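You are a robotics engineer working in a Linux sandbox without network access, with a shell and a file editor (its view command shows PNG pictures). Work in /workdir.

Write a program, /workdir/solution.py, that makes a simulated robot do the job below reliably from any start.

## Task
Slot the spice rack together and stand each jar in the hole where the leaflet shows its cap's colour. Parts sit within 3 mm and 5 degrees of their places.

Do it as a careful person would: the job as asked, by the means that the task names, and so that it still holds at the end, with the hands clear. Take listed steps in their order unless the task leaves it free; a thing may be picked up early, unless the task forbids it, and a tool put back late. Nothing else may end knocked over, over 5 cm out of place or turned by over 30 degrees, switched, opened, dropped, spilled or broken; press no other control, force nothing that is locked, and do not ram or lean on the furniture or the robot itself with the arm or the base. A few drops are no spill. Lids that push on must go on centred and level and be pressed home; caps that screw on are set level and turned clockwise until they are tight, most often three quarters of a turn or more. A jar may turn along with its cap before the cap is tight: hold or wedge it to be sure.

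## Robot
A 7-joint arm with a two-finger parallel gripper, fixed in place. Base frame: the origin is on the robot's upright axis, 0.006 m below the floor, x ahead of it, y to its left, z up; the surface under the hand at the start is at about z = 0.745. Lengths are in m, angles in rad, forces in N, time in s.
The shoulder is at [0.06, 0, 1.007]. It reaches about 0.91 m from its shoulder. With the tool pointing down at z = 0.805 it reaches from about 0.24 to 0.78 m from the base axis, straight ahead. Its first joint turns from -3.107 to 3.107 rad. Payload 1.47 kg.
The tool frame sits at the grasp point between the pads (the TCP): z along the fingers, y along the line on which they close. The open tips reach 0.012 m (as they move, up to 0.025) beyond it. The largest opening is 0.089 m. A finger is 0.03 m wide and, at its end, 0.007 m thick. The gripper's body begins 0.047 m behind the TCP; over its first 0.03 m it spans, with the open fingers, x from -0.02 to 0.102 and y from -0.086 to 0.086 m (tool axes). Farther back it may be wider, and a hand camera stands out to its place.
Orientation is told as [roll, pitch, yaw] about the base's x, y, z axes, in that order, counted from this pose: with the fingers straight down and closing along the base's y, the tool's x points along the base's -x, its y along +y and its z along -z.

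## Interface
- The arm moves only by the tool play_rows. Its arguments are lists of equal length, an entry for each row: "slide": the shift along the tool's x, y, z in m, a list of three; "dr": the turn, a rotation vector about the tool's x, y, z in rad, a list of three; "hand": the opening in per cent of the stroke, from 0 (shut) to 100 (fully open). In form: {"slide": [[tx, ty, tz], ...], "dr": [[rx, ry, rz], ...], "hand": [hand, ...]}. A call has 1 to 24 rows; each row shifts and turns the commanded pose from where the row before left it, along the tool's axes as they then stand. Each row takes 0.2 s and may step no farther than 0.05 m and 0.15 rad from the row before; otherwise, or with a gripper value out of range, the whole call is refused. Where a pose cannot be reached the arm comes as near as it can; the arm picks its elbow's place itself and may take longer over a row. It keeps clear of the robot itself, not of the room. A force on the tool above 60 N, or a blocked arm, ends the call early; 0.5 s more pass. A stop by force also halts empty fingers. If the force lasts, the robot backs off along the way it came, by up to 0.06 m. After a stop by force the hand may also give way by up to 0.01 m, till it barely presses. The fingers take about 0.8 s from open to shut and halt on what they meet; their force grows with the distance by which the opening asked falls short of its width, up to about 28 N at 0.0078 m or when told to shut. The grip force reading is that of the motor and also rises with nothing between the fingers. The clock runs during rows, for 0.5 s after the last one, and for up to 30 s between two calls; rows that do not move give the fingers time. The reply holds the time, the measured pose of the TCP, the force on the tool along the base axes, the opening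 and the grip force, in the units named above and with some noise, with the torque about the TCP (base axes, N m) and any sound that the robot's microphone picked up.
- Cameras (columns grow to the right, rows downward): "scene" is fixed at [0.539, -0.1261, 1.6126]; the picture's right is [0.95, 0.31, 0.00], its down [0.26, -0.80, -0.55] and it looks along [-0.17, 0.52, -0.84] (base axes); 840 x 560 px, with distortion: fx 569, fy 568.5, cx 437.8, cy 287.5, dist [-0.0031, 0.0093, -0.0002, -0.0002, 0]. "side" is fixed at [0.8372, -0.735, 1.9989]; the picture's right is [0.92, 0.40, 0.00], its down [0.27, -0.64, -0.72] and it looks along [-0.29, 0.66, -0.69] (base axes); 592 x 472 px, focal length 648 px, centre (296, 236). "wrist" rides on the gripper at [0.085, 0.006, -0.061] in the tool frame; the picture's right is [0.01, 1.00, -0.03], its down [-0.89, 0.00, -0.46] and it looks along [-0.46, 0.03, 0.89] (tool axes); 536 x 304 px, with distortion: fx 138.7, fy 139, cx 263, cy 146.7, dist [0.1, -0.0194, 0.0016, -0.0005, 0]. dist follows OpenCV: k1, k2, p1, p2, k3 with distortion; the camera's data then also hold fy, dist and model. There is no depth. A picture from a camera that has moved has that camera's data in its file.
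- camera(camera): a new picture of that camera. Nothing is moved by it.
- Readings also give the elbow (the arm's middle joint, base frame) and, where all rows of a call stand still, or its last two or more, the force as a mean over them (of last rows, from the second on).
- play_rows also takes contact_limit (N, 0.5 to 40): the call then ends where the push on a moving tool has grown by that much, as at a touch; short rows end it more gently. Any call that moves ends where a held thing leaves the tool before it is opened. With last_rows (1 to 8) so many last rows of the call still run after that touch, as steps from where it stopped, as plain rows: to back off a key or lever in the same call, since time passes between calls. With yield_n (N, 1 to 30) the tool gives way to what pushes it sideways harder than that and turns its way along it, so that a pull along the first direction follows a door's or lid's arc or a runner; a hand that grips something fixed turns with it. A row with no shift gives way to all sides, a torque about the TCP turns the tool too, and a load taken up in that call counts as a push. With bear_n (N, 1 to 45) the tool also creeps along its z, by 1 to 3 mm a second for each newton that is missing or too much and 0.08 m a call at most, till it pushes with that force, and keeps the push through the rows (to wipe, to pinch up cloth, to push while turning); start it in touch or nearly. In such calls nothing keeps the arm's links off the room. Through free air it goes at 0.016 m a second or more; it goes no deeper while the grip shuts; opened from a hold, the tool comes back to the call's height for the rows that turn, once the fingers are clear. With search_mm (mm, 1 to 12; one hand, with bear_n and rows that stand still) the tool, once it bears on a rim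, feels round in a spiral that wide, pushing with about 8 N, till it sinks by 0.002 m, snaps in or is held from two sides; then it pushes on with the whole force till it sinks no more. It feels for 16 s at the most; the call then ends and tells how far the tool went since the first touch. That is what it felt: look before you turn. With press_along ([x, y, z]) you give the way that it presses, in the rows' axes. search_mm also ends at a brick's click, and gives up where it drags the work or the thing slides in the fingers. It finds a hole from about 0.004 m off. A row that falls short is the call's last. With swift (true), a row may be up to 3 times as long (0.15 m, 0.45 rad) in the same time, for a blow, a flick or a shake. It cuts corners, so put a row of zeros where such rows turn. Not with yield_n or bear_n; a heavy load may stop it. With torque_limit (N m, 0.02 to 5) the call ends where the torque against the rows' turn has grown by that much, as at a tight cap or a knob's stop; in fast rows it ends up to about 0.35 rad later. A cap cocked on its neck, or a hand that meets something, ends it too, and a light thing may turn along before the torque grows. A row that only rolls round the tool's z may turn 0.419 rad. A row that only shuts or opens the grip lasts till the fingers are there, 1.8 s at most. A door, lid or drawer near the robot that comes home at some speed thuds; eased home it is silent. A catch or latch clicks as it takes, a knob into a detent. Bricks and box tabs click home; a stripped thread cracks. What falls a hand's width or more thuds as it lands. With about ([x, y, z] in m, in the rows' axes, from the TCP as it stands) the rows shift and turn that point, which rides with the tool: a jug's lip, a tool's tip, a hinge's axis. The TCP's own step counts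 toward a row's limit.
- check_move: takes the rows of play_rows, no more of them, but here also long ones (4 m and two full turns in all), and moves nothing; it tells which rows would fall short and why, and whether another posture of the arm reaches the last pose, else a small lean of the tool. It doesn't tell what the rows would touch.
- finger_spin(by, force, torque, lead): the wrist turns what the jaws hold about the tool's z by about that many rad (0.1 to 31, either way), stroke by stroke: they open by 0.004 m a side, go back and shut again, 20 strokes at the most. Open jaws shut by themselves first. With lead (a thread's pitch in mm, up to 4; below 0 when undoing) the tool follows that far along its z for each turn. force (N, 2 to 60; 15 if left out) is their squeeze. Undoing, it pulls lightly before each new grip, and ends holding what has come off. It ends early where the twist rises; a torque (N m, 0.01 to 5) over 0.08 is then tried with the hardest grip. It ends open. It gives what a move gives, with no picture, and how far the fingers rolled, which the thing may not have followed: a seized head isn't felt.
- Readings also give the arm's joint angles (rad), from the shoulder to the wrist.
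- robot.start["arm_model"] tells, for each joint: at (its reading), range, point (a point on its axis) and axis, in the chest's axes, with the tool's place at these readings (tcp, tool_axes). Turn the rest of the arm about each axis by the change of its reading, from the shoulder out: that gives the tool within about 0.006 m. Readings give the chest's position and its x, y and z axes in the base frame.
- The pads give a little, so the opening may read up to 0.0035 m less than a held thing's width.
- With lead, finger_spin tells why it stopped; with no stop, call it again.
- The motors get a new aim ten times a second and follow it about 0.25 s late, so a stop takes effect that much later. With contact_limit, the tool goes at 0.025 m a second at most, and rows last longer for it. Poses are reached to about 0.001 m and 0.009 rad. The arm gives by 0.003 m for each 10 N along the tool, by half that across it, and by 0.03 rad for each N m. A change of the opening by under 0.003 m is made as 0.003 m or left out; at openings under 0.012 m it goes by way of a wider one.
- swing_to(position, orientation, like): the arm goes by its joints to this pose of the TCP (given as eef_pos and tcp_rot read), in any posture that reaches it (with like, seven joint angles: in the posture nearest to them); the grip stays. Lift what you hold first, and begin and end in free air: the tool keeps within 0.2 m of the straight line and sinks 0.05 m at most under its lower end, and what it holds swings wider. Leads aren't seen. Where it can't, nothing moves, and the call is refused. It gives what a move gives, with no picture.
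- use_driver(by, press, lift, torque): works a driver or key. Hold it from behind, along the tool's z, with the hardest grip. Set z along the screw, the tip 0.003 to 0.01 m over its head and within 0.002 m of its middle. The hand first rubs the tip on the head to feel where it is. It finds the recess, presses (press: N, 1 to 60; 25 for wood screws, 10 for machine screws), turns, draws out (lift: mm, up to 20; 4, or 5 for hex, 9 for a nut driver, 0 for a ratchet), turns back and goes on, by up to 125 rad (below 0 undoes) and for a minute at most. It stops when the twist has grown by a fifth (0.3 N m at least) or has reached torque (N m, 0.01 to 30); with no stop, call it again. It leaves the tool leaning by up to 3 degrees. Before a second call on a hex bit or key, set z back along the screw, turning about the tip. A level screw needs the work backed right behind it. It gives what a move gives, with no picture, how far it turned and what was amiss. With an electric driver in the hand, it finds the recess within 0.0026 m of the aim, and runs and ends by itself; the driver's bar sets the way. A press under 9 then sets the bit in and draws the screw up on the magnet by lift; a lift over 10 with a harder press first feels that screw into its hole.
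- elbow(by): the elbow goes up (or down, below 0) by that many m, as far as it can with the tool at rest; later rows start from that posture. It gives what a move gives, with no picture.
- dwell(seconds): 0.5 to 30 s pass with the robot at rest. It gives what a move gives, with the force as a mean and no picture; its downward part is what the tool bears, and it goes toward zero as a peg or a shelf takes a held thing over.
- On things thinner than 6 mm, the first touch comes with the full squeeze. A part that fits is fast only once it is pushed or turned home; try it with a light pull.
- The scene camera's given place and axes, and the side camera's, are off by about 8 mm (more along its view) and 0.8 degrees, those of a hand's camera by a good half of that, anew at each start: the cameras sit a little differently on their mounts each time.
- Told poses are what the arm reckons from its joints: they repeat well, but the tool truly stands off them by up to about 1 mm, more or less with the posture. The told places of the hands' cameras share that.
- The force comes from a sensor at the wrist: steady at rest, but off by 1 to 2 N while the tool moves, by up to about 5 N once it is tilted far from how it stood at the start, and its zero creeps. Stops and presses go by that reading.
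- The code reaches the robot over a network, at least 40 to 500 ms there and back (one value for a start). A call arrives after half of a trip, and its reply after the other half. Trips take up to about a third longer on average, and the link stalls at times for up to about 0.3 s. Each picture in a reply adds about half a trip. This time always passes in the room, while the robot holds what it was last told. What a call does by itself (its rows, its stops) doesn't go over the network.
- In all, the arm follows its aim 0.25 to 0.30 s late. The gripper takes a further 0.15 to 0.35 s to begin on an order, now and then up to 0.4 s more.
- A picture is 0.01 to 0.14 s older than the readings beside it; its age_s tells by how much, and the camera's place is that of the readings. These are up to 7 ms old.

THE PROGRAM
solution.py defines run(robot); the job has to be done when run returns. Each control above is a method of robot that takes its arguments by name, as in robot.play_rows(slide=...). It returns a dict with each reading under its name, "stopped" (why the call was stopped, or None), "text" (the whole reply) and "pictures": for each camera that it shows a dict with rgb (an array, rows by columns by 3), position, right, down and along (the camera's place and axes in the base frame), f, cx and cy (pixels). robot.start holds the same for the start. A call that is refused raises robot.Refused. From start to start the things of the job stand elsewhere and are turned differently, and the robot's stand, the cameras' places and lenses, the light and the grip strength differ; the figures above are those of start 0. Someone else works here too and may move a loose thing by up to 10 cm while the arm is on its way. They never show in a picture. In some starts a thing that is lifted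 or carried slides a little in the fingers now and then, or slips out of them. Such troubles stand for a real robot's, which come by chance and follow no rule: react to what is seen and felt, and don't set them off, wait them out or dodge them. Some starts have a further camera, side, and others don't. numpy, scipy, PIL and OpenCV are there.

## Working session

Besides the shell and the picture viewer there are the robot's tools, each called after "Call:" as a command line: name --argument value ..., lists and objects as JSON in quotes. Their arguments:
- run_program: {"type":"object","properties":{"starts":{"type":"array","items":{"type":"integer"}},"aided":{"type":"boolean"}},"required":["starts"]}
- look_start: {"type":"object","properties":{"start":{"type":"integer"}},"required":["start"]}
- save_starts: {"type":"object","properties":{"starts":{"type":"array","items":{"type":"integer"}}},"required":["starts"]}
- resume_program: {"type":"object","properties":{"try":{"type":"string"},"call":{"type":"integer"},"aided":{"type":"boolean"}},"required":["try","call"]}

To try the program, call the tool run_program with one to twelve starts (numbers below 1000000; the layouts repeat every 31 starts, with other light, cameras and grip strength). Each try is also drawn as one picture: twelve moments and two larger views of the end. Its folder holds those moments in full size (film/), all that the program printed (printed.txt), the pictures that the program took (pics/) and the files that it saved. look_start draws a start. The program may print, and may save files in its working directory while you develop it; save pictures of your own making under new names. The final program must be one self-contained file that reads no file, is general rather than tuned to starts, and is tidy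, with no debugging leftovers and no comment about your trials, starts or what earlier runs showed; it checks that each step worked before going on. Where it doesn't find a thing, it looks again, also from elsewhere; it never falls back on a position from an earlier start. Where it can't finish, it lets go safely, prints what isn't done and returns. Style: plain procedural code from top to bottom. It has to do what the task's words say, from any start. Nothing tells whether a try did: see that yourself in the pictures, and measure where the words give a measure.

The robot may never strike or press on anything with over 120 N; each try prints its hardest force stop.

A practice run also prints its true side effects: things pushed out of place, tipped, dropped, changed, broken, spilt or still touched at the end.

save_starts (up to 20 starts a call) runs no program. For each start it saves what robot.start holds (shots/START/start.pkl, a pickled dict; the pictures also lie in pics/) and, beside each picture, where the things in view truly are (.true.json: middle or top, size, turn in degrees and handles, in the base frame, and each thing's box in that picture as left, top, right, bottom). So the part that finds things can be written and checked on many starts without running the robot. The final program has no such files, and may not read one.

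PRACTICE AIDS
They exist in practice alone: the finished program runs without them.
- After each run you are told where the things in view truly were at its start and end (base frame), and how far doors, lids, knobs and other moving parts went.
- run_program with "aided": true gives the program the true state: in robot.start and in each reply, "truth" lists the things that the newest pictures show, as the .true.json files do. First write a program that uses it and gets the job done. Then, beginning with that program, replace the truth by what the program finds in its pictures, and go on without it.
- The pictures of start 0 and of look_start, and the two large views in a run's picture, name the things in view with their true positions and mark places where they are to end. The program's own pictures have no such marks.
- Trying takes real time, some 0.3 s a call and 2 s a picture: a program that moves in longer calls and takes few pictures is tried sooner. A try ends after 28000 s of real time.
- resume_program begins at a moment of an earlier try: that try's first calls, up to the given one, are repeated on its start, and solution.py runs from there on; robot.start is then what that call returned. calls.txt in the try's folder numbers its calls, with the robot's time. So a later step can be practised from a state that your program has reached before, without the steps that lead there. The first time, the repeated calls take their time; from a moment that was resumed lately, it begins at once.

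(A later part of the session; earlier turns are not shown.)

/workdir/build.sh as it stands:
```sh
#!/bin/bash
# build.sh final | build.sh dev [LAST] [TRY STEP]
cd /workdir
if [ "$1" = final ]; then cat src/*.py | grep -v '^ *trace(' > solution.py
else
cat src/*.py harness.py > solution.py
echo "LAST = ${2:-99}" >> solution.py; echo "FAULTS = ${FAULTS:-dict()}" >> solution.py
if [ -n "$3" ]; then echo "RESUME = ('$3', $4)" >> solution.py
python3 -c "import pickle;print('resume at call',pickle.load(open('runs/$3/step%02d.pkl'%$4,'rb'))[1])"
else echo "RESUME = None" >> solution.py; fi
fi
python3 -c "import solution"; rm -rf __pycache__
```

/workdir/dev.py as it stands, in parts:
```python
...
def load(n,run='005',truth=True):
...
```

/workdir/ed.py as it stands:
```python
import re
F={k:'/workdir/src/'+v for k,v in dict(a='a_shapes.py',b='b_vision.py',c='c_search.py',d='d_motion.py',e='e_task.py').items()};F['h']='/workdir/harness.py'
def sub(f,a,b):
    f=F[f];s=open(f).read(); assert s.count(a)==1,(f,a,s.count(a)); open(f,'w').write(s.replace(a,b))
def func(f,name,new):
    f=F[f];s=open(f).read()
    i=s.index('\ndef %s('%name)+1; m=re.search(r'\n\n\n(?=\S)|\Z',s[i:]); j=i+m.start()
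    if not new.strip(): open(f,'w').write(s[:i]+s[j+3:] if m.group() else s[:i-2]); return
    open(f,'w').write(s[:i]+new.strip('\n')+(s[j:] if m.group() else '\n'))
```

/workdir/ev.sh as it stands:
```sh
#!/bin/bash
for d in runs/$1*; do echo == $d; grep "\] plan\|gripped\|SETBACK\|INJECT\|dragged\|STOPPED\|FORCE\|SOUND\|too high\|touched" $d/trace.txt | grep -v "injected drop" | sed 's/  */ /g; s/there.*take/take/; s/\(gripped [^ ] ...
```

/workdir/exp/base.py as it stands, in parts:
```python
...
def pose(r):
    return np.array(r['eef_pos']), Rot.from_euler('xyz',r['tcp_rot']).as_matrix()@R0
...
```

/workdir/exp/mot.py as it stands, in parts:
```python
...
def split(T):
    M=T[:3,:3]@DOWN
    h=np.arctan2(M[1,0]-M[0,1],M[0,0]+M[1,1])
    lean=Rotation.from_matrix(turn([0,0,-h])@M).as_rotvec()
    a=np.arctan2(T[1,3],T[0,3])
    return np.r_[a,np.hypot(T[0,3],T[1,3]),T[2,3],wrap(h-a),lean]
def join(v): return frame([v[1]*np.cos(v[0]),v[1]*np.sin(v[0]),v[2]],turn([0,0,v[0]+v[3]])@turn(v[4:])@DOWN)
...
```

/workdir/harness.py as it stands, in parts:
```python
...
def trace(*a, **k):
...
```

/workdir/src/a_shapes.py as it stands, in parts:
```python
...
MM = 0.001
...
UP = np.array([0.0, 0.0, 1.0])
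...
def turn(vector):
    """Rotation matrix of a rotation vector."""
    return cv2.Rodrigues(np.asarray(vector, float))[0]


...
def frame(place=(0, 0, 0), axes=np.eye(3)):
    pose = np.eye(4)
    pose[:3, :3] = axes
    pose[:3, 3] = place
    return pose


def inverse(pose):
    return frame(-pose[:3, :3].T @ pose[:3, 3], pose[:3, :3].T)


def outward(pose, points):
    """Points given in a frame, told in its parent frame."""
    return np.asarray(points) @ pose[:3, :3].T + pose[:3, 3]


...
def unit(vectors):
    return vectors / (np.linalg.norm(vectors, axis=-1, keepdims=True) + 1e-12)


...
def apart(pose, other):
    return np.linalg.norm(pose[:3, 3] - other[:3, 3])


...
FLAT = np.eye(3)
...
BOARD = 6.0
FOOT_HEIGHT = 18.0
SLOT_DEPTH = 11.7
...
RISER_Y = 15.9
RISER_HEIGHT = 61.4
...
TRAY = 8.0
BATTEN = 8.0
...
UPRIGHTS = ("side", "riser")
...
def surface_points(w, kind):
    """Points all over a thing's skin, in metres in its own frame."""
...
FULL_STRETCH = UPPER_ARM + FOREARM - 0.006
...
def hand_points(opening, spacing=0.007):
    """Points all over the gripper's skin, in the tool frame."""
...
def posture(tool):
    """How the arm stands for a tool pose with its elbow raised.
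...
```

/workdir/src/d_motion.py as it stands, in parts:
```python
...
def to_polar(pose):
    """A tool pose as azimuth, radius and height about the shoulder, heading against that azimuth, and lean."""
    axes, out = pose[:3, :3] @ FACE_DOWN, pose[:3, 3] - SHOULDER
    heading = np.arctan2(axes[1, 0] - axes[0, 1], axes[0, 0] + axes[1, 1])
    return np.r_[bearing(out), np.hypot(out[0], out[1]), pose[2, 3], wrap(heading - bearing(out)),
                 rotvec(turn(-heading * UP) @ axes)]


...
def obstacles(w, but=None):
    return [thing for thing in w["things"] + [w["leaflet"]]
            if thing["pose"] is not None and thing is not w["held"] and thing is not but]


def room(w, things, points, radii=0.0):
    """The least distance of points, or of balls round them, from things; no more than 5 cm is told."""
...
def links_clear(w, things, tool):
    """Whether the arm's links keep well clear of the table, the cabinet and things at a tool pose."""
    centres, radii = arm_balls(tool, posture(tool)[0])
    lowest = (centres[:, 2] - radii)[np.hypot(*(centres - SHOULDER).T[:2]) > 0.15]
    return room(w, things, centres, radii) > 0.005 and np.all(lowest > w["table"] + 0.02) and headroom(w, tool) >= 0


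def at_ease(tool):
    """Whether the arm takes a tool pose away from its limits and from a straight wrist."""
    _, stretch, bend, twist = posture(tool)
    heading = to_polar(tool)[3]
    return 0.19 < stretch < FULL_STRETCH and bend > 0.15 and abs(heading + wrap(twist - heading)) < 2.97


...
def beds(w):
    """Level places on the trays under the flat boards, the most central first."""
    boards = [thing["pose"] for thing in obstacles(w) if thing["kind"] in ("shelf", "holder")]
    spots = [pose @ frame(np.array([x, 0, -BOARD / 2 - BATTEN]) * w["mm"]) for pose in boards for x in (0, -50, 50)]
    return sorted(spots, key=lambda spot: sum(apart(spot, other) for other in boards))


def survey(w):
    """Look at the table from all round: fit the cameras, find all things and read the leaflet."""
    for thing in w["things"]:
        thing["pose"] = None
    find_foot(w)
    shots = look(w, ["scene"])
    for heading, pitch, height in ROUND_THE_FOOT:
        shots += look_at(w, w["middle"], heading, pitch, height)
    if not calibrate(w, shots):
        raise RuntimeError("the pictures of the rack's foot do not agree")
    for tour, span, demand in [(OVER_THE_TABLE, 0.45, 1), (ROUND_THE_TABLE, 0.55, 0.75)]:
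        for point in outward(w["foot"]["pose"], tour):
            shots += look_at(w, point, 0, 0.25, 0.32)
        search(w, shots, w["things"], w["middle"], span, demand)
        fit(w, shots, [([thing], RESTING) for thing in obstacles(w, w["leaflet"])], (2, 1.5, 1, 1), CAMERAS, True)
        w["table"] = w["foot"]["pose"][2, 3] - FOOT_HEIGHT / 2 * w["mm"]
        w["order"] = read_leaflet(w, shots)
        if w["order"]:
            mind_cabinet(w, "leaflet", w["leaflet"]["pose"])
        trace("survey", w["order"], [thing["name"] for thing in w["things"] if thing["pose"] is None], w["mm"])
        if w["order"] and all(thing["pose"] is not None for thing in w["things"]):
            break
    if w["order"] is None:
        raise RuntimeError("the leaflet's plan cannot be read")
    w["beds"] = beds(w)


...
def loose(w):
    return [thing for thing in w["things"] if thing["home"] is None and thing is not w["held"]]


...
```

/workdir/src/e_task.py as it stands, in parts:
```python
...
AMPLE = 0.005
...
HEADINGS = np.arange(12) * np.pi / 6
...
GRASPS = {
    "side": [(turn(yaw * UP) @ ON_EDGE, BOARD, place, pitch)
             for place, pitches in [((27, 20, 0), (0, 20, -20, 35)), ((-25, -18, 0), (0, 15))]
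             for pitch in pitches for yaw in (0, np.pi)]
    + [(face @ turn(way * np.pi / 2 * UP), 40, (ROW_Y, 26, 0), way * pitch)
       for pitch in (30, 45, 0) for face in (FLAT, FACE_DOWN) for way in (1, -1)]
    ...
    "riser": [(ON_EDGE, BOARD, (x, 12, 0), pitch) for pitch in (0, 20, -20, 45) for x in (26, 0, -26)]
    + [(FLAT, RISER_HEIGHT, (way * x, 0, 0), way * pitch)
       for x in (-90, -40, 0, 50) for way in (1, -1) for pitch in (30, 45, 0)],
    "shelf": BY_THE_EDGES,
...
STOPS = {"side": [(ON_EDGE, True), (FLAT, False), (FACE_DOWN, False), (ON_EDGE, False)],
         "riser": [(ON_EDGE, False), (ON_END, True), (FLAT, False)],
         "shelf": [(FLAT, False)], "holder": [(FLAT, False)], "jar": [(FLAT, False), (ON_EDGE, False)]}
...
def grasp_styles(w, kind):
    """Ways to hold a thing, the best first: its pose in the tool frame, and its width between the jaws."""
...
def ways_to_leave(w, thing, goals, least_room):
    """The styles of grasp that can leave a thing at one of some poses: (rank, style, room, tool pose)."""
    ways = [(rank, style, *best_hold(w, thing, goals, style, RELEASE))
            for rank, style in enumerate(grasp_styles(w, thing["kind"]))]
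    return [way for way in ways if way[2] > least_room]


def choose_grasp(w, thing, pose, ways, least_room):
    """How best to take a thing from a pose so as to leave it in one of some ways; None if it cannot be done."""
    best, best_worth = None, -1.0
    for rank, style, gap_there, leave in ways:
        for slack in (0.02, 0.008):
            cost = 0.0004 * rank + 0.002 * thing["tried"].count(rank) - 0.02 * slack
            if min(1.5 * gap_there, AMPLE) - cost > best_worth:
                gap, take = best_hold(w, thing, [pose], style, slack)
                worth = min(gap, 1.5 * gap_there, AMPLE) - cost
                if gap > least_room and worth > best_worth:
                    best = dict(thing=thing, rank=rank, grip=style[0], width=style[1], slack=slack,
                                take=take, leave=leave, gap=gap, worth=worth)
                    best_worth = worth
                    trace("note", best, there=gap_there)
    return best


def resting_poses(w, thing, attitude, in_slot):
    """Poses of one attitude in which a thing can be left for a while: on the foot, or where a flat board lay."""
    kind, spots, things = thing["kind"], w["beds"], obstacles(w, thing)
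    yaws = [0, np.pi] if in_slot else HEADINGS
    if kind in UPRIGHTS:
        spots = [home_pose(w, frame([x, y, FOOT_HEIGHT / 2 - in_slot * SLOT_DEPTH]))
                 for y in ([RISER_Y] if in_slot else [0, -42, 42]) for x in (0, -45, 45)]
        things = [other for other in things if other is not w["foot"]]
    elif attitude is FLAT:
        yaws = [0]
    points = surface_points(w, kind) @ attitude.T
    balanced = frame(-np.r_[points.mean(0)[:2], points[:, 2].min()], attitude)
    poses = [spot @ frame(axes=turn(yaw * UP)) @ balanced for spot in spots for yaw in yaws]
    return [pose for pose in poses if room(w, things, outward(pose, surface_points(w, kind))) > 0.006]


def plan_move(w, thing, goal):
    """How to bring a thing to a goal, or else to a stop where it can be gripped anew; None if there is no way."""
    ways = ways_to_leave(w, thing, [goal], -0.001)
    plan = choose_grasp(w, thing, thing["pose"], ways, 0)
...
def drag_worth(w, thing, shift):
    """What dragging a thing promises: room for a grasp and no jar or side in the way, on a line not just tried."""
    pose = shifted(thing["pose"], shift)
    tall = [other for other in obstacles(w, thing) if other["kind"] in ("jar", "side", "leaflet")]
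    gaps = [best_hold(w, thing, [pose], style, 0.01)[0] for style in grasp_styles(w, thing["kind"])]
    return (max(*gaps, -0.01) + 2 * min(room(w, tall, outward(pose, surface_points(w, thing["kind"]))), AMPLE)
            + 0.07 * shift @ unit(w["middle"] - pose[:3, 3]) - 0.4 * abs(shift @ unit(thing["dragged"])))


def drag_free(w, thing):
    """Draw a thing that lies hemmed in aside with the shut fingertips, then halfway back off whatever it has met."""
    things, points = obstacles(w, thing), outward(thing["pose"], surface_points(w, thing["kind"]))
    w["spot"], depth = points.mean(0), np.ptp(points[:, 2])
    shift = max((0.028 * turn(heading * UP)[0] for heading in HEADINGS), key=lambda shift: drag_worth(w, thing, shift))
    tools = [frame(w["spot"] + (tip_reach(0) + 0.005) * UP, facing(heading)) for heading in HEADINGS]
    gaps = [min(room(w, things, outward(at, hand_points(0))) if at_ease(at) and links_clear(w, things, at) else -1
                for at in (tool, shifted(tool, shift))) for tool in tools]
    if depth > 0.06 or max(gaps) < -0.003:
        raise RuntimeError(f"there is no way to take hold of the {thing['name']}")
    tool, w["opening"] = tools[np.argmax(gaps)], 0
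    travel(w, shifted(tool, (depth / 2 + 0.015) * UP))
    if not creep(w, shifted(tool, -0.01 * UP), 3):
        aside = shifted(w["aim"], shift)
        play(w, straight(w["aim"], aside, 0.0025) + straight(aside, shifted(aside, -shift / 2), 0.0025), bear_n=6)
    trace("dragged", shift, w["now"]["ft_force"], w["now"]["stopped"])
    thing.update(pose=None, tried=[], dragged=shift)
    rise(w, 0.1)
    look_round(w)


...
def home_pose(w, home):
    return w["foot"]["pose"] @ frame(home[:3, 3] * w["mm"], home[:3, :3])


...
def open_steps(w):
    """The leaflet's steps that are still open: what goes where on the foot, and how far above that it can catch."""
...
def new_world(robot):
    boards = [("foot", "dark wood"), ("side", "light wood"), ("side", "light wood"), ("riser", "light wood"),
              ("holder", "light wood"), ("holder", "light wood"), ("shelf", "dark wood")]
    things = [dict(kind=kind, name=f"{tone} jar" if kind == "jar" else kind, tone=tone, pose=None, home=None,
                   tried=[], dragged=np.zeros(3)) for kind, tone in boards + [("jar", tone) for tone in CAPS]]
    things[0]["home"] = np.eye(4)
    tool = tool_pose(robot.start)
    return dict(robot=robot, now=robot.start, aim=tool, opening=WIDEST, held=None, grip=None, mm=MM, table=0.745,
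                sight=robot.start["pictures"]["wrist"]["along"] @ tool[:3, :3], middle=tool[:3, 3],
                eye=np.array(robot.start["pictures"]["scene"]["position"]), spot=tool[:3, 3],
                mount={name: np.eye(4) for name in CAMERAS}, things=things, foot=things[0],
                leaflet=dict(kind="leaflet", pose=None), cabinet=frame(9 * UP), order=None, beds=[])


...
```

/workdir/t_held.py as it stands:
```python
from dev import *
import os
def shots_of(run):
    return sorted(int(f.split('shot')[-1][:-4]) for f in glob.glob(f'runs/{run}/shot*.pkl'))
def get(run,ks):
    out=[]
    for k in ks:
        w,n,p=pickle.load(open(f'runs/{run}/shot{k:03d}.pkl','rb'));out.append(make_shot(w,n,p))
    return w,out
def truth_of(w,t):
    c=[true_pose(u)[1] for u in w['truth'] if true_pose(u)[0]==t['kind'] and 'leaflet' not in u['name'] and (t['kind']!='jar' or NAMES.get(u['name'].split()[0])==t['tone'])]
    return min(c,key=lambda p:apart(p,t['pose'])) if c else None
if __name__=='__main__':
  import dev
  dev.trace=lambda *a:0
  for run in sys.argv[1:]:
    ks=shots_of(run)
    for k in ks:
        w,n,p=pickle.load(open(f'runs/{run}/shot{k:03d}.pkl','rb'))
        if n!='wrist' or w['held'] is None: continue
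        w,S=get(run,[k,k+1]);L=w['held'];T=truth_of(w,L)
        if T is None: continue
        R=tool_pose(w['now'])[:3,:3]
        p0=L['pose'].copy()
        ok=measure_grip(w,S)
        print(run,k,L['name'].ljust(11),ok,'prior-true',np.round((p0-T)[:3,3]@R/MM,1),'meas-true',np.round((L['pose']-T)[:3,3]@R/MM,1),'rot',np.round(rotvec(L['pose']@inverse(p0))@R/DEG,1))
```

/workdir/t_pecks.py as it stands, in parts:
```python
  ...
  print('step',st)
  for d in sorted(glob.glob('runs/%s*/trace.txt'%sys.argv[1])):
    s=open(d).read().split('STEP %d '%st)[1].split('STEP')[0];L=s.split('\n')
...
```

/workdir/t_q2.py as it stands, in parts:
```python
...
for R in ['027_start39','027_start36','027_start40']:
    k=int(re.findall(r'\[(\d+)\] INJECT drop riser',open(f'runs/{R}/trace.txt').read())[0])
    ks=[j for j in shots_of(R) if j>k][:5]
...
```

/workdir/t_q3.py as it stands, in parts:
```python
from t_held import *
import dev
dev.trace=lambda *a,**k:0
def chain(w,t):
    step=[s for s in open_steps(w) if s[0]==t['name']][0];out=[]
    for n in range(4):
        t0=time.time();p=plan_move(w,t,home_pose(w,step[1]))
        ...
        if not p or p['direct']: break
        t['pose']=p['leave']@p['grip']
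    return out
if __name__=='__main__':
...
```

```bash
cd /workdir && ./ev.sh 031 70 | grep -v "direct r[01] gap\|gripped 0.00\|SETBACK $" | tr '\n' '|' | sed 's/plan riser//g'; echo; cat > pick_shots.py <<'E'
from t_held import *
a=[]
for R in sorted(d.split('/')[1] for d in glob.glob('runs/%s*'%sys.argv[1])):
    ks=[k for k in shots_of(R) if pickle.load(open(f'runs/{R}/shot{k:03d}.pkl','rb'))[1]=='scene']
    k0=[int(l[1:l.index(']')]) for l in open(f'runs/{R}/trace.txt') if 'INJECT' in l][0]
    ks=[k for k in ks if k>k0]
    a+=['%s:%d'%(R,k) for k in (ks[0],ks[len(ks)//2],ks[-2])]
print(' '.join(a))
E
python3 show.py $(python3 pick_shots.py 031)
```

```text
== runs/031_start38|[100] INJECT drop riser 0.074 [-19.138 15.247]|[115]  None|[118] dragged [ 0. -0.028 0. ] [1.3, -0.4, 4.8] None|[129]  None|[132] dragged [-0.028 -0. 0. ] [-0.6, -1.4, 7.5] None|[143]  None|[146] dragged [ 0. -0.028 0. ] [-0.1, -0.1, 0.4] None|[157]  None|[160] dragged [0.028 0. 0. ] [1.3, -0.1, 5.6] None|[171]  None|[174] dragged [ 0. -0.028 0. ] [0.7, -1.3, 5.5] None|[185]  None|[188] dragged [-0.028 -0. 0. ] [-1.4, -0.2, 6.7] None|[199]  None|[202] dragged [-0. 0.028 0. ] [-0.5, 1.4, 5.8] None|[213]  None|[216] dragged [-0.028 -0. 0. ] [-2.6, -0.5, 6.7] None|[227]  None|[230] dragged [ 0. -0.028 0. ] [0.7, -2.2, 6.8] None|[241]  None|[244] dragged [0.028 0. 0. ] [1.0, 0.5, 4.7] None|[255]  None|[258] dragged [ 0. -0.028 0. ] [0.0, -2.1, 6.6] None|== runs/031_start39|[92] INJECT drop riser 0.087 [23.18 14.478]|[108]  None|[119]  None|[130]  None|[145]  None|== runs/031_start40|[90] INJECT drop riser 0.05 [-15.9 12.838]|[106]  STOP r14 gap 1.1 |[111] touched [0. 0. 6.5]|[113] gripped 0.0519 0.0599 [0.3, -0.7, 2.3]|[114] SETBACK did not close on the riser|[126]  STOP r17 gap -1.2 |[130] touched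 [0.4 0. 6.7]|[132] gripped 0.0519 0.0599 [0.4, -0.5, 2.9]|[133] SETBACK did not close on the riser|[144]  None|[147] dragged [-0.024 -0.014 0. ] [-0.4, -1.7, 6.9] None|[161]  STOP r14 gap 0.5 |[166] touched [0.1 0.1 4. ]|[168] gripped 0.0517 0.0599 [0.1, -0.2, -0.3]|[169] SETBACK did not close on the riser|[181]  STOP r17 gap 1.2 |[185] touched [0.1 0.1 3.8]|[187] gripped 0.0519 0.0599 [0.5, 0.0, 2.7]|[188] SETBACK did not close on the riser|
031_start39:122 scene [0.321 0.44  0.78 ] normal [-0.17 -0.31  0.94] table 0.7361 [([0.32, 0.44, 0.78], 73)]
031_start39:133 scene [0.321 0.44  0.78 ] normal [-0.17 -0.31  0.94] table 0.7361 [([0.32, 0.44, 0.78], 73)]
031_start40:184 scene [0.191 0.472 0.746] normal [-0.03 -0.03  1.  ] table 0.7442 [([0.192, 0.472, 0.747], 90)]
```

View /workdir/v/a.png

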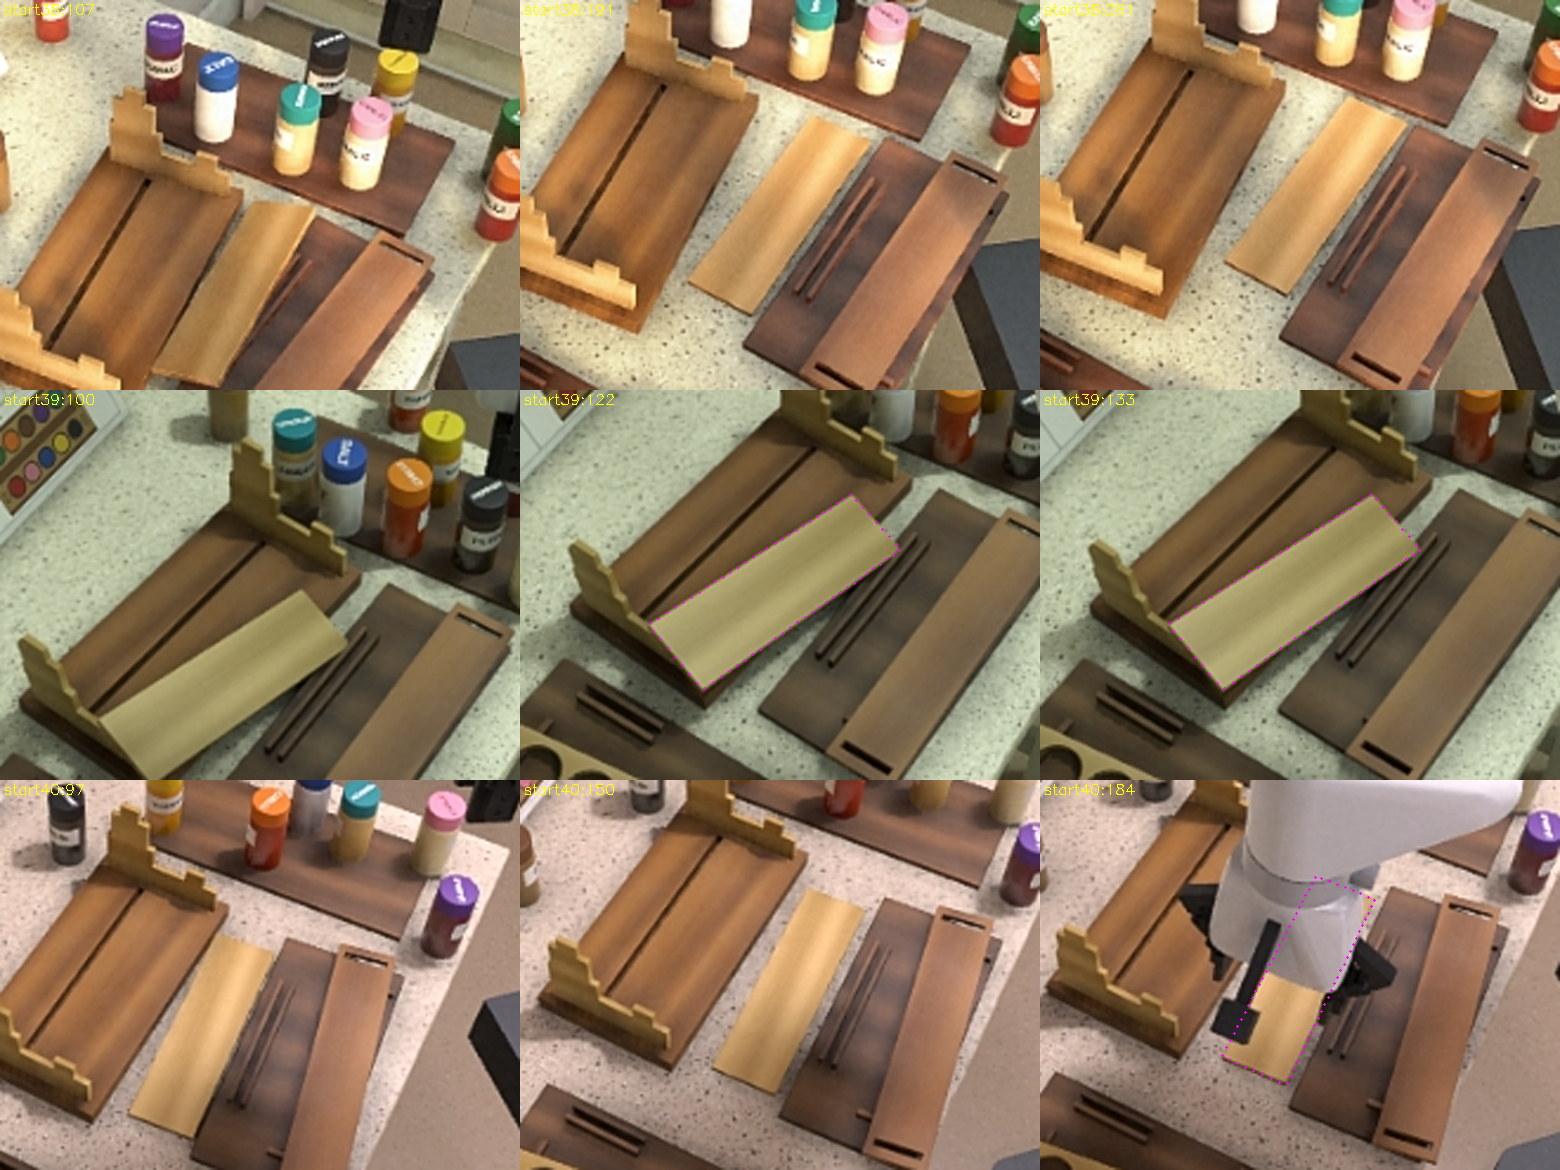

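```bash
cd /workdir && cat > t_q8.py <<'E'
"""is there a regrip chain for a riser lying flat on the foot, per layout?"""
from t_q3 import *
for f in sys.argv[1:]:
    w=pickle.load(open(glob.glob(f'runs/{f}/step03.pkl')[0],'rb'))[0]
    t=[t for t in w['things'] if t['kind']=='riser'][0];t['tried']=[]
    t['pose']=home_pose(w,frame([0,-30,12]))
    goal=home_pose(w,[s for s in open_steps(w) if s[0]=='riser'][0][1])
    ways=ways_to_leave(w,t,[goal],-0.001);print(f,'r %.2f'%to_polar(goal)[1],'goal',[x[0] for x in ways])
    for stop in STOPS['riser']:
        P=resting_poses(w,t,*stop)
        on=sorted(filter(None,[choose_grasp(w,t,p,ways,0) for p in P]),key=lambda l:-l['worth'])
        new=ways_to_leave(w,t,[l['take']@l['grip'] for l in on],0);ways+=new
        print('   ',len(P),'poses',len(on),'onward',sorted({l['rank'] for l in on}),'leave',[x[0] for x in new if x[0]>11],flush=True)
E
(timeout 500 python3 t_q8.py 031_start38 031_start39 031_start40 029_start35 029_start36 > /tmp/o1.txt 2>&1 &) ; timeout 500 python3 t_q8.py $(ls runs | grep "^023" | head -6); cat /tmp/o1.txt
```

```text
023_start19 r 0.57 goal [0, 1, 2, 3, 4, 5, 8, 9]
    60 poses 60 onward [1] leave []
    6 poses 6 onward [4, 6, 9] leave [13, 16]
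    32 poses 1 onward [16] leave [14, 16, 17, 20, 22, 23, 26, 29, 32, 34, 35]
023_start20 r 0.62 goal [0, 1, 2, 3, 4, 5, 8, 9]
    80 poses 80 onward [1] leave []
    6 poses 6 onward [4, 6] leave []
    56 poses 0 onward [] leave []
023_start21 r 0.60 goal [0, 1, 2, 3, 4, 5, 6]
    74 poses 74 onward [0] leave []
    6 poses 6 onward [5, 6] leave []
    50 poses 0 onward [] leave []
023_start31 r 0.54 goal [0, 1, 2, 3, 4, 5, 6]
    78 poses 78 onward [0] leave []
    6 poses 6 onward [0, 6] leave []
    53 poses 0 onward [] leave []
023_start42 r 0.53 goal [0, 1, 2, 3, 4, 5, 6, 8, 9]
    74 poses 74 onward [1] leave []
    6 poses 6 onward [0, 4, 6] leave []
    43 poses 0 onward [] leave []
023_start44 r 0.60 goal [0, 1, 2, 3, 4, 5, 8, 9]
    72 poses 72 onward [1] leave []
    6 poses 6 onward [4, 6] leave []
    46 poses 0 onward [] leave []
031_start38 r 0.53 goal [0, 1, 2, 3, 4, 5, 6, 9, 10]
    75 poses 75 onward [0] leave []
    6 poses 6 onward [0, 4, 6] leave []
    46 poses 0 onward [] leave []
031_start39 r 0.58 goal [0, 1, 2, 3, 4, 5, 8, 9]
    79 poses 79 onward [1] leave []
    6 poses 6 onward [4, 6] leave []
    52 poses 0 onward [] leave []
031_start40 r 0.61 goal [0, 1, 2, 3, 4, 5, 6, 8, 9]
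    75 poses 75 onward [0] leave []
    6 poses 6 onward [4, 6] leave [13, 16]
    48 poses 10 onward [13, 16] leave [12, 13, 14, 15, 16, 17, 20, 22, 23, 26, 28, 29, 32, 34, 35]
029_start35 r 0.47 goal [0, 1, 2, 3, 4, 5, 6, 9, 10]
    74 poses 74 onward [0] leave []
    6 poses 6 onward [0, 4, 6] leave [19, 25, 31]
    43 poses 0 onward [] leave []
029_start36 r 0.51 goal [0, 1, 2, 3, 4, 5, 6, 9]
    63 poses 63 onward [0] leave []
    6 poses 6 onward [5, 6, 9] leave [13, 16, 19, 25, 28, 31, 34]
    34 poses 19 onward [16, 28, 34] leave [12, 14, 15, 16, 17, 18, 20, 21, 22, 23, 26, 28, 29, 32, 34, 35]
```

```bash
cd /workdir && cat > /tmp/e.py <<'E'
import sys; sys.path.insert(0,'/workdir')
from ed import *
sub('e','''    + [(FLAT, RISER_HEIGHT, (way * x, 0, 0), way * pitch)
       for x in (-90, -40, 0, 50) for way in (1, -1) for pitch in (30, 45, 0)],''',
'''    + [(FLAT, RISER_HEIGHT, (x, 0, 0), pitch) for pitch, spots in [
        (0, (-90, 90, -40, 40)), (30, (-90, 0)), (45, (-90, -40, 0)), (58, (-90, -50, 0)), (68, (-90, -50)), (-45, (90, 40))] for x in spots],''')
sub('e','''for y in ([RISER_Y] if in_slot else [0, -42, 42]) for x in (0, -45, 45)]''','''for y in ([RISER_Y] if in_slot else [0, -42, 42]) for x in (0, -45, 45) + ((-75, 75) if in_slot and kind == "riser" else ())]''')
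E
python3 /tmp/e.py; sed -i "s/sorted({l\['rank'\] for l in on})/sorted({N(l['rank']) for l in on})/; s/\[x\[0\] for x in new if x\[0\]>11\]/[N(x[0]) for x in new if x[0]>11]/; s/^for f in sys.argv/N=lambda r:'%d@%d'%(GRASPS['riser'][r][3],GRASPS['riser'][r][2][0])\nfor f in sys.argv/; s/for stop in STOPS\['riser'\]:/for stop in STOPS['riser'][1:]:/" t_q8.py
timeout 550 python3 t_q8.py 031_start38 031_start39 031_start40 029_start35 029_start36 > /tmp/o1.txt 2>&1 & timeout 550 python3 t_q8.py $(ls runs | grep "^023" | head -6) > /tmp/o2.txt; wait; cat /tmp/o2.txt /tmp/o1.txt | tr -d "'" | cut -c1-170
```

```text
023_start19 r 0.57 goal [0, 1, 2, 3, 4, 5, 8, 9]
    10 poses 8 onward [0@-26, 20@0, 45@26] leave [45@-90, 58@-90, 58@-50, 58@0, 68@-90, 68@-50, -45@90]
    32 poses 1 onward [-45@90] leave [0@-90, 0@90, 0@-40, 0@40, -45@90, -45@40]
023_start20 r 0.62 goal [0, 1, 2, 3, 4, 5, 8, 9]
    10 poses 8 onward [0@-26, 20@0] leave [58@-90, 58@-50, 58@0, 68@-90, 68@-50]
    56 poses 0 onward [] leave []
023_start21 r 0.60 goal [0, 1, 2, 3, 4, 5, 6]
    10 poses 10 onward [-20@26, 20@-26, 20@0] leave [58@-90, 58@-50, 68@-90, 68@-50]
    50 poses 0 onward [] leave []
023_start31 r 0.54 goal [0, 1, 2, 3, 4, 5, 6]
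    10 poses 10 onward [-20@26, 0@26, 20@0] leave [58@-90, 68@-90, 68@-50]
    53 poses 0 onward [] leave []
023_start42 r 0.53 goal [0, 1, 2, 3, 4, 5, 6, 8, 9]
    10 poses 10 onward [-20@26, 0@26, 20@0] leave [58@-90, 58@-50, 58@0, 68@-90, 68@-50]
    43 poses 0 onward [] leave []
023_start44 r 0.60 goal [0, 1, 2, 3, 4, 5, 8, 9]
    10 poses 8 onward [0@-26, 20@0] leave [58@-90, 58@-50, 68@-90, 68@-50]
    46 poses 0 onward [] leave []
031_start38 r 0.53 goal [0, 1, 2, 3, 4, 5, 6, 9, 10]
    10 poses 10 onward [-20@26, 0@26, 20@0] leave [58@-90, 58@-50, 58@0, 68@-90, 68@-50]
    46 poses 0 onward [] leave []
031_start39 r 0.58 goal [0, 1, 2, 3, 4, 5, 8, 9]
    10 poses 8 onward [20@0] leave [58@-90, 58@-50, 58@0, 68@-90, 68@-50]
    52 poses 2 onward [58@-90] leave [0@-90, 0@90, 0@-40, 0@40, 30@-90, 45@-90, 58@-90, -45@90, -45@40]
031_start40 r 0.61 goal [0, 1, 2, 3, 4, 5, 6, 8, 9]
    10 poses 10 onward [-20@26, 20@0, 45@26] leave [45@-90, 58@-90, 58@-50, 58@0, 68@-90, 68@-50, -45@90]
    48 poses 10 onward [-45@90, 45@-90] leave [0@-90, 0@90, 0@-40, 0@40, 30@-90, 45@-90, 58@-90, -45@90, -45@40]
029_start35 r 0.47 goal [0, 1, 2, 3, 4, 5, 6, 9, 10]
    10 poses 10 onward [-20@26, 0@26, 20@0] leave [45@-40, 45@0, 58@-90, 58@-50, 58@0, 68@-90, 68@-50]
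    43 poses 0 onward [] leave []
029_start36 r 0.51 goal [0, 1, 2, 3, 4, 5, 6, 9]
    10 poses 10 onward [-20@26, 0@26, 20@-26, 45@26] leave [45@-90, 45@-40, 45@0, 58@-90, 58@-50, 58@0, 68@-90, 68@-50, -45@90, -45@40]
    34 poses 15 onward [-45@40, -45@90] leave [0@-90, 0@90, 0@-40, 0@40, 30@-90, -45@90, -45@40]
```

```bash
cd /workdir && cat > t_q9.py <<'E'
from t_q3 import *
import collections
for f in sys.argv[1:]:
    w=pickle.load(open(glob.glob(f'runs/{f}/step03.pkl')[0],'rb'))[0]
    t=[t for t in w['things'] if t['kind']=='riser'][0];things=obstacles(w,t)
    r=[i for i,g in enumerate(GRASPS['riser']) if g[3]==58][0];grip,wd=grasp_styles(w,'riser')[r];H=np.vstack([hand_points(wd),hand_points(wd+.008)])
    for nm,spots in [('foot',[home_pose(w,frame([x,y,12])) for x in (0,-45,45) for y in (0,-42,42)]),('boards',[b['pose']@frame([x*MM,0,0.006]) for b in w['things'] if b['kind'] in ('shelf','holder') for x in (0,-50,50)])]:
        C=collections.Counter()
        for s in spots:
            for y in HEADINGS:
                p=s@frame(axes=turn(y*UP));tool=p@inverse(grip);_,st,bend,tw=posture(tool)
                C['body' if room(w,things,outward(p,surface_points(w,'riser'))+0.005*UP)<0.003 else 'stretch' if not .19<st<FULL_STRETCH else 'bend' if bend<.15 else 'twist' if not at_ease(tool) else 'links' if not links_clear(w,things,tool) else 'room' if room(w,things,outward(tool,H))<0 else 'floor' if outward(tool,H)[:,2].min()<w['table']+TRAY*w['mm'] else 'ok']+=1
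        print(f,nm,dict(C))
E
python3 t_q9.py 031_start38 031_start39 029_start35 $(ls runs | grep "^023" | head -6) | tr -d "'"
```

```text
031_start38 foot {room: 9, bend: 21, stretch: 22, links: 2, body: 54}
031_start38 boards {stretch: 40, room: 18, bend: 24, ok: 13, links: 9, twist: 4}
031_start39 foot {stretch: 29, room: 7, bend: 25, links: 2, body: 44, ok: 1}
031_start39 boards {stretch: 42, room: 16, bend: 25, links: 11, ok: 11, twist: 3}
029_start35 foot {room: 13, bend: 16, links: 6, stretch: 17, body: 56}
029_start35 boards {stretch: 33, ok: 10, room: 28, bend: 20, links: 8, twist: 9}
023_start19 foot {stretch: 16, room: 10, links: 2, body: 70, bend: 10}
023_start19 boards {stretch: 49, ok: 6, bend: 22, links: 3, room: 5, body: 22, twist: 1}
023_start20 foot {stretch: 31, room: 4, bend: 26, links: 3, body: 44}
023_start20 boards {bend: 28, room: 11, stretch: 53, ok: 7, links: 9}
023_start21 foot {room: 6, bend: 23, links: 2, stretch: 27, body: 50}
023_start21 boards {links: 11, twist: 4, room: 16, ok: 10, bend: 28, stretch: 39}
023_start31 foot {room: 10, bend: 22, links: 3, stretch: 27, body: 46}
023_start31 boards {stretch: 42, room: 23, bend: 24, ok: 11, links: 4, twist: 4}
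023_start42 foot {room: 8, bend: 20, links: 3, stretch: 21, body: 56}
023_start42 boards {stretch: 35, body: 8, room: 20, bend: 21, links: 9, ok: 9, twist: 6}
023_start44 foot {room: 4, bend: 18, links: 6, stretch: 24, body: 56}
023_start44 boards {stretch: 40, room: 21, bend: 21, ok: 10, links: 12, twist: 4}
```

```bash
cd /workdir && cat > /tmp/e.py <<'E'
import sys; sys.path.insert(0,'/workdir')
from ed import *
sub('e','''    + [(FLAT, RISER_HEIGHT, (x, 0, 0), pitch) for pitch, spots in [
        (0, (-90, 90, -40, 40)), (30, (-90, 0)), (45, (-90, -40, 0)), (58, (-90, -50, 0)), (68, (-90, -50)), (-45, (90, 40))] for x in spots],''',
'''    + [(FLAT, RISER_HEIGHT, (x, 0, 0), pitch) for x, pitch in [
        (-90, 0), (90, 0), (-40, 0), (40, 0), (-90, 58), (-90, 45), (-50, 58), (-90, 25), (0, 25), (0, -20)]],''')
func('e','resting_poses','''def resting_poses(w, thing, attitude, in_slot):
    """Poses of one attitude in which a thing can be left for a while.

    An upright board goes on the foot or lies across a flat board; other things go where a flat board lay.
    """
    kind, spots, things = thing["kind"], w["beds"], obstacles(w, thing)
    yaws = [0, np.pi] if in_slot else HEADINGS
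    if kind in UPRIGHTS:
        spots = [home_pose(w, frame([x, y, FOOT_HEIGHT / 2 - in_slot * SLOT_DEPTH]))
                 for y in ([RISER_Y] if in_slot else [0, -42, 42]) for x in (0, -45, 45)]
        spots += flat_spots(w, BOARD / 2) if abs(attitude[2, 2]) > 0.9 else []
        things = [other for other in things if other is not w["foot"]]
    elif attitude is FLAT:
        yaws = [0]
    points = surface_points(w, kind) @ attitude.T
    balanced = frame(-np.r_[points.mean(0)[:2], points[:, 2].min()], attitude)
    poses = [spot @ frame(axes=turn(yaw * UP)) @ balanced for spot in spots for yaw in yaws]
    return [pose for pose in poses if room(w, things, outward(pose, surface_points(w, kind)) + 0.007 * UP) > 0.006]
''')
func('d','beds','''def flat_spots(w, height):
    """Level places at a height over the middles of the flat boards, the most central first."""
    boards = [thing["pose"] for thing in obstacles(w) if thing["kind"] in ("shelf", "holder")]
    spots = [pose @ frame(np.array([x, 0, height]) * w["mm"]) for pose in boards for x in (0, -50, 50)]
    return sorted(spots, key=lambda spot: sum(apart(spot, other) for other in boards))
''')
sub('d','w["beds"] = beds(w)','w["beds"] = flat_spots(w, -BOARD / 2 - BATTEN)')
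sub('e','''        for slack in (0.02, 0.008):
''','''        for slack in [0.008] if thing["kind"] in UPRIGHTS and style[1] > 0.01 else [0.02, 0.008]:
''')
sub('e','''    return (max(*gaps, -0.01) + 2 * min(room(w, tall, outward(pose, surface_points(w, thing["kind"]))), AMPLE)
            + 0.07 * shift @ unit(w["middle"] - pose[:3, 3]) - 0.4 * abs(shift @ unit(thing["dragged"])))''',
'''    again = sum(abs(shift @ unit(last)) for last in thing["drags"][-1:])
    return (max(*gaps, -0.01) + 2 * min(room(w, tall, outward(pose, surface_points(w, thing["kind"]))), AMPLE)
            + 0.07 * shift @ unit(w["middle"] - pose[:3, 3]) - 0.4 * again)''')
sub('e','if depth > 0.06 or max(gaps) < -0.003:','if depth > 0.06 or max(gaps) < -0.003 or len(thing["drags"]) == 3:')
sub('e','tried=[], dragged=shift)','tried=[], drags=thing["drags"] + [shift])')
sub('e','tried=[], dragged=np.zeros(3))','tried=[], drags=[])')
E
python3 /tmp/e.py; ./build.sh dev 3
timeout 550 python3 t_q8.py 031_start38 031_start39 031_start40 029_start35 029_start36 $(ls runs | grep "^022" | head -3) > /tmp/o1.txt 2>&1 & timeout 550 python3 t_q8.py $(ls runs | grep "^023" | head -9) > /tmp/o2.txt; wait; cat /tmp/o2.txt /tmp/o1.txt | tr -d "'" | grep -v " 6 poses" | cut -c1-120 | sed 's/goal.*//' | paste - -
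```

```text
023_start19 r 0.57 	    117 poses 16 onward [45@-90, 58@-90] leave [0@-90, 0@90, 0@-40, 0@40, 58@-90, 45@-90, 58@-50, 25@-90, 25@0, -20@0]
023_start20 r 0.62 	    164 poses 13 onward [58@-50, 58@-90] leave [0@-90, 0@90, 0@-40, 0@40, 58@-90, 45@-90, 58@-50, 25@-90, 25@0, -20@0]
023_start21 r 0.60 	    158 poses 18 onward [58@-90] leave [0@-90, 0@90, 0@-40, 0@40, 58@-90, 45@-90, 58@-50, 25@-90, 25@0, -20@0]
023_start31 r 0.54 	    161 poses 18 onward [58@-90] leave [0@-90, 0@90, 0@-40, 0@40, 58@-90, 45@-90, 58@-50, 25@-90, 25@0, -20@0]
023_start42 r 0.53 	    143 poses 17 onward [58@-90] leave [0@-90, 0@90, 0@-40, 0@40, 58@-90, 45@-90, 58@-50, 25@-90, 25@0, -20@0]
023_start44 r 0.60 	    152 poses 19 onward [58@-50, 58@-90] leave [0@-90, 0@90, 0@-40, 0@40, 58@-90, 45@-90, 58@-50, 25@-90, 25@0, -20@0]
023_start45 r 0.54 	    153 poses 17 onward [58@-90] leave [0@-90, 0@90, 0@-40, 0@40, 58@-90, 45@-90, 58@-50, 25@-90, 25@0, -20@0]
023_start46 r 0.49 	    141 poses 27 onward [45@-90, 58@-90] leave [0@-90, 0@90, 0@-40, 0@40, 58@-90, 45@-90, 58@-50, 25@-90, 25@0, -20@0]
023_start64 r 0.54 	    124 poses 10 onward [58@-90] leave [0@-90, 0@90, 0@-40, 0@40, 58@-90, 45@-90, 58@-50, 25@-90, 25@0, -20@0]
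031_start38 r 0.53 	    154 poses 23 onward [58@-50, 58@-90] leave [0@-90, 0@90, 0@-40, 0@40, 58@-90, 45@-90, 58@-50, 25@-90, 25@0, -20@0]
031_start39 r 0.58 	    159 poses 24 onward [58@-50, 58@-90] leave [0@-90, 0@90, 0@-40, 0@40, 58@-90, 45@-90, 58@-50, 25@-90, 25@0, -20@0]
031_start40 r 0.61 	    156 poses 37 onward [45@-90, 58@-90] leave [0@-90, 0@90, 0@-40, 0@40, 58@-90, 45@-90, 58@-50, 25@-90, 25@0, -20@0]
029_start35 r 0.47 	    150 poses 20 onward [58@-50, 58@-90] leave [0@-90, 0@90, 0@-40, 0@40, 58@-90, 45@-90, 58@-50, 25@-90, 25@0, -20@0]
029_start36 r 0.51 	    127 poses 20 onward [45@-90, 58@-90] leave [0@-90, 0@90, 0@-40, 0@40, 58@-90, 45@-90, 58@-50, 25@-90, 25@0, -20@0]
022_start16 r 0.55 	    154 poses 20 onward [58@-50, 58@-90] leave [0@-90, 0@90, 0@-40, 0@40, 58@-90, 45@-90, 58@-50, 25@-90, 25@0, -20@0]
022_start17 r 0.50 	    157 poses 18 onward [58@-50, 58@-90] leave [0@-90, 0@90, 0@-40, 0@40, 58@-90, 45@-90, 58@-50, 25@-90, 25@0, -20@0]
022_start18 r 0.55 	    157 poses 19 onward [58@-90] leave [0@-90, 0@90, 0@-40, 0@40, 58@-90, 45@-90, 58@-50, 25@-90, 25@0, -20@0]
```

```bash
cd /workdir && cat > t_q10.py <<'E'
from t_q3 import *
for f in sys.argv[1:]:
  out=[]
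  for st in (1,2):
    w=pickle.load(open(f'runs/{f}/step0{st}.pkl','rb'))[0]
    t=[t for t in loose(w) if t['kind']=='side'][0];t['tried']=[]
    t['pose']=home_pose(w,frame([0,-30,12]))
    goal=home_pose(w,open_steps(w)[0][1]);t0=time.time()
    ways=ways_to_leave(w,t,[goal],-0.001)
    for stop in STOPS['side'][:3]:
        P=resting_poses(w,t,*stop)
        on=sorted(filter(None,[choose_grasp(w,t,p,ways,0) for p in P]),key=lambda l:-l['worth'])
        ways+=ways_to_leave(w,t,[l['take']@l['grip'] for l in on],0)
    out.append((sorted(set(range(12,28))-{x[0] for x in ways}),'%.0fs'%(time.time()-t0)))
  print(f,'missing',out,flush=True)
E
timeout 560 python3 t_q10.py 031_start38 031_start39 031_start40 029_start35 029_start36 $(ls runs | grep "^022" | head -3) > /tmp/o1.txt 2>&1 & timeout 560 python3 t_q10.py $(ls runs | grep "^023" | head -9) > /tmp/o2.txt; wait; cat /tmp/o2.txt /tmp/o1.txt;  FAULTS="dict(side=0.25,riser=1,carry=0.05,tilt=16)" ./build.sh dev 3
```

```text
023_start19 missing [([14, 15, 18, 19, 22, 23, 26, 27], '39s'), ([], '49s')]
023_start20 missing [([14, 15, 18, 19, 22, 23, 26, 27], '38s'), ([], '35s')]
023_start21 missing [([14, 15, 18, 19, 22, 23, 26, 27], '39s'), ([], '40s')]
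023_start31 missing [([], '48s'), ([], '46s')]
023_start42 missing [([], '43s'), ([], '37s')]
023_start44 missing [([14, 15, 18, 19, 22, 23, 26, 27], '38s'), ([], '38s')]
031_start38 missing [([], '49s'), ([], '37s')]
031_start39 missing [([14, 15, 18, 19, 22, 23, 26, 27], '35s'), ([], '38s')]
031_start40 missing [([14, 15, 18, 19, 22, 23, 26, 27], '40s'), ([], '48s')]
029_start35 missing [([], '44s'), ([], '41s')]
029_start36 missing [([], '41s'), ([], '49s')]
022_start16 missing [([14, 15, 18, 19, 22, 23, 26, 27], '40s'), ([], '41s')]
```

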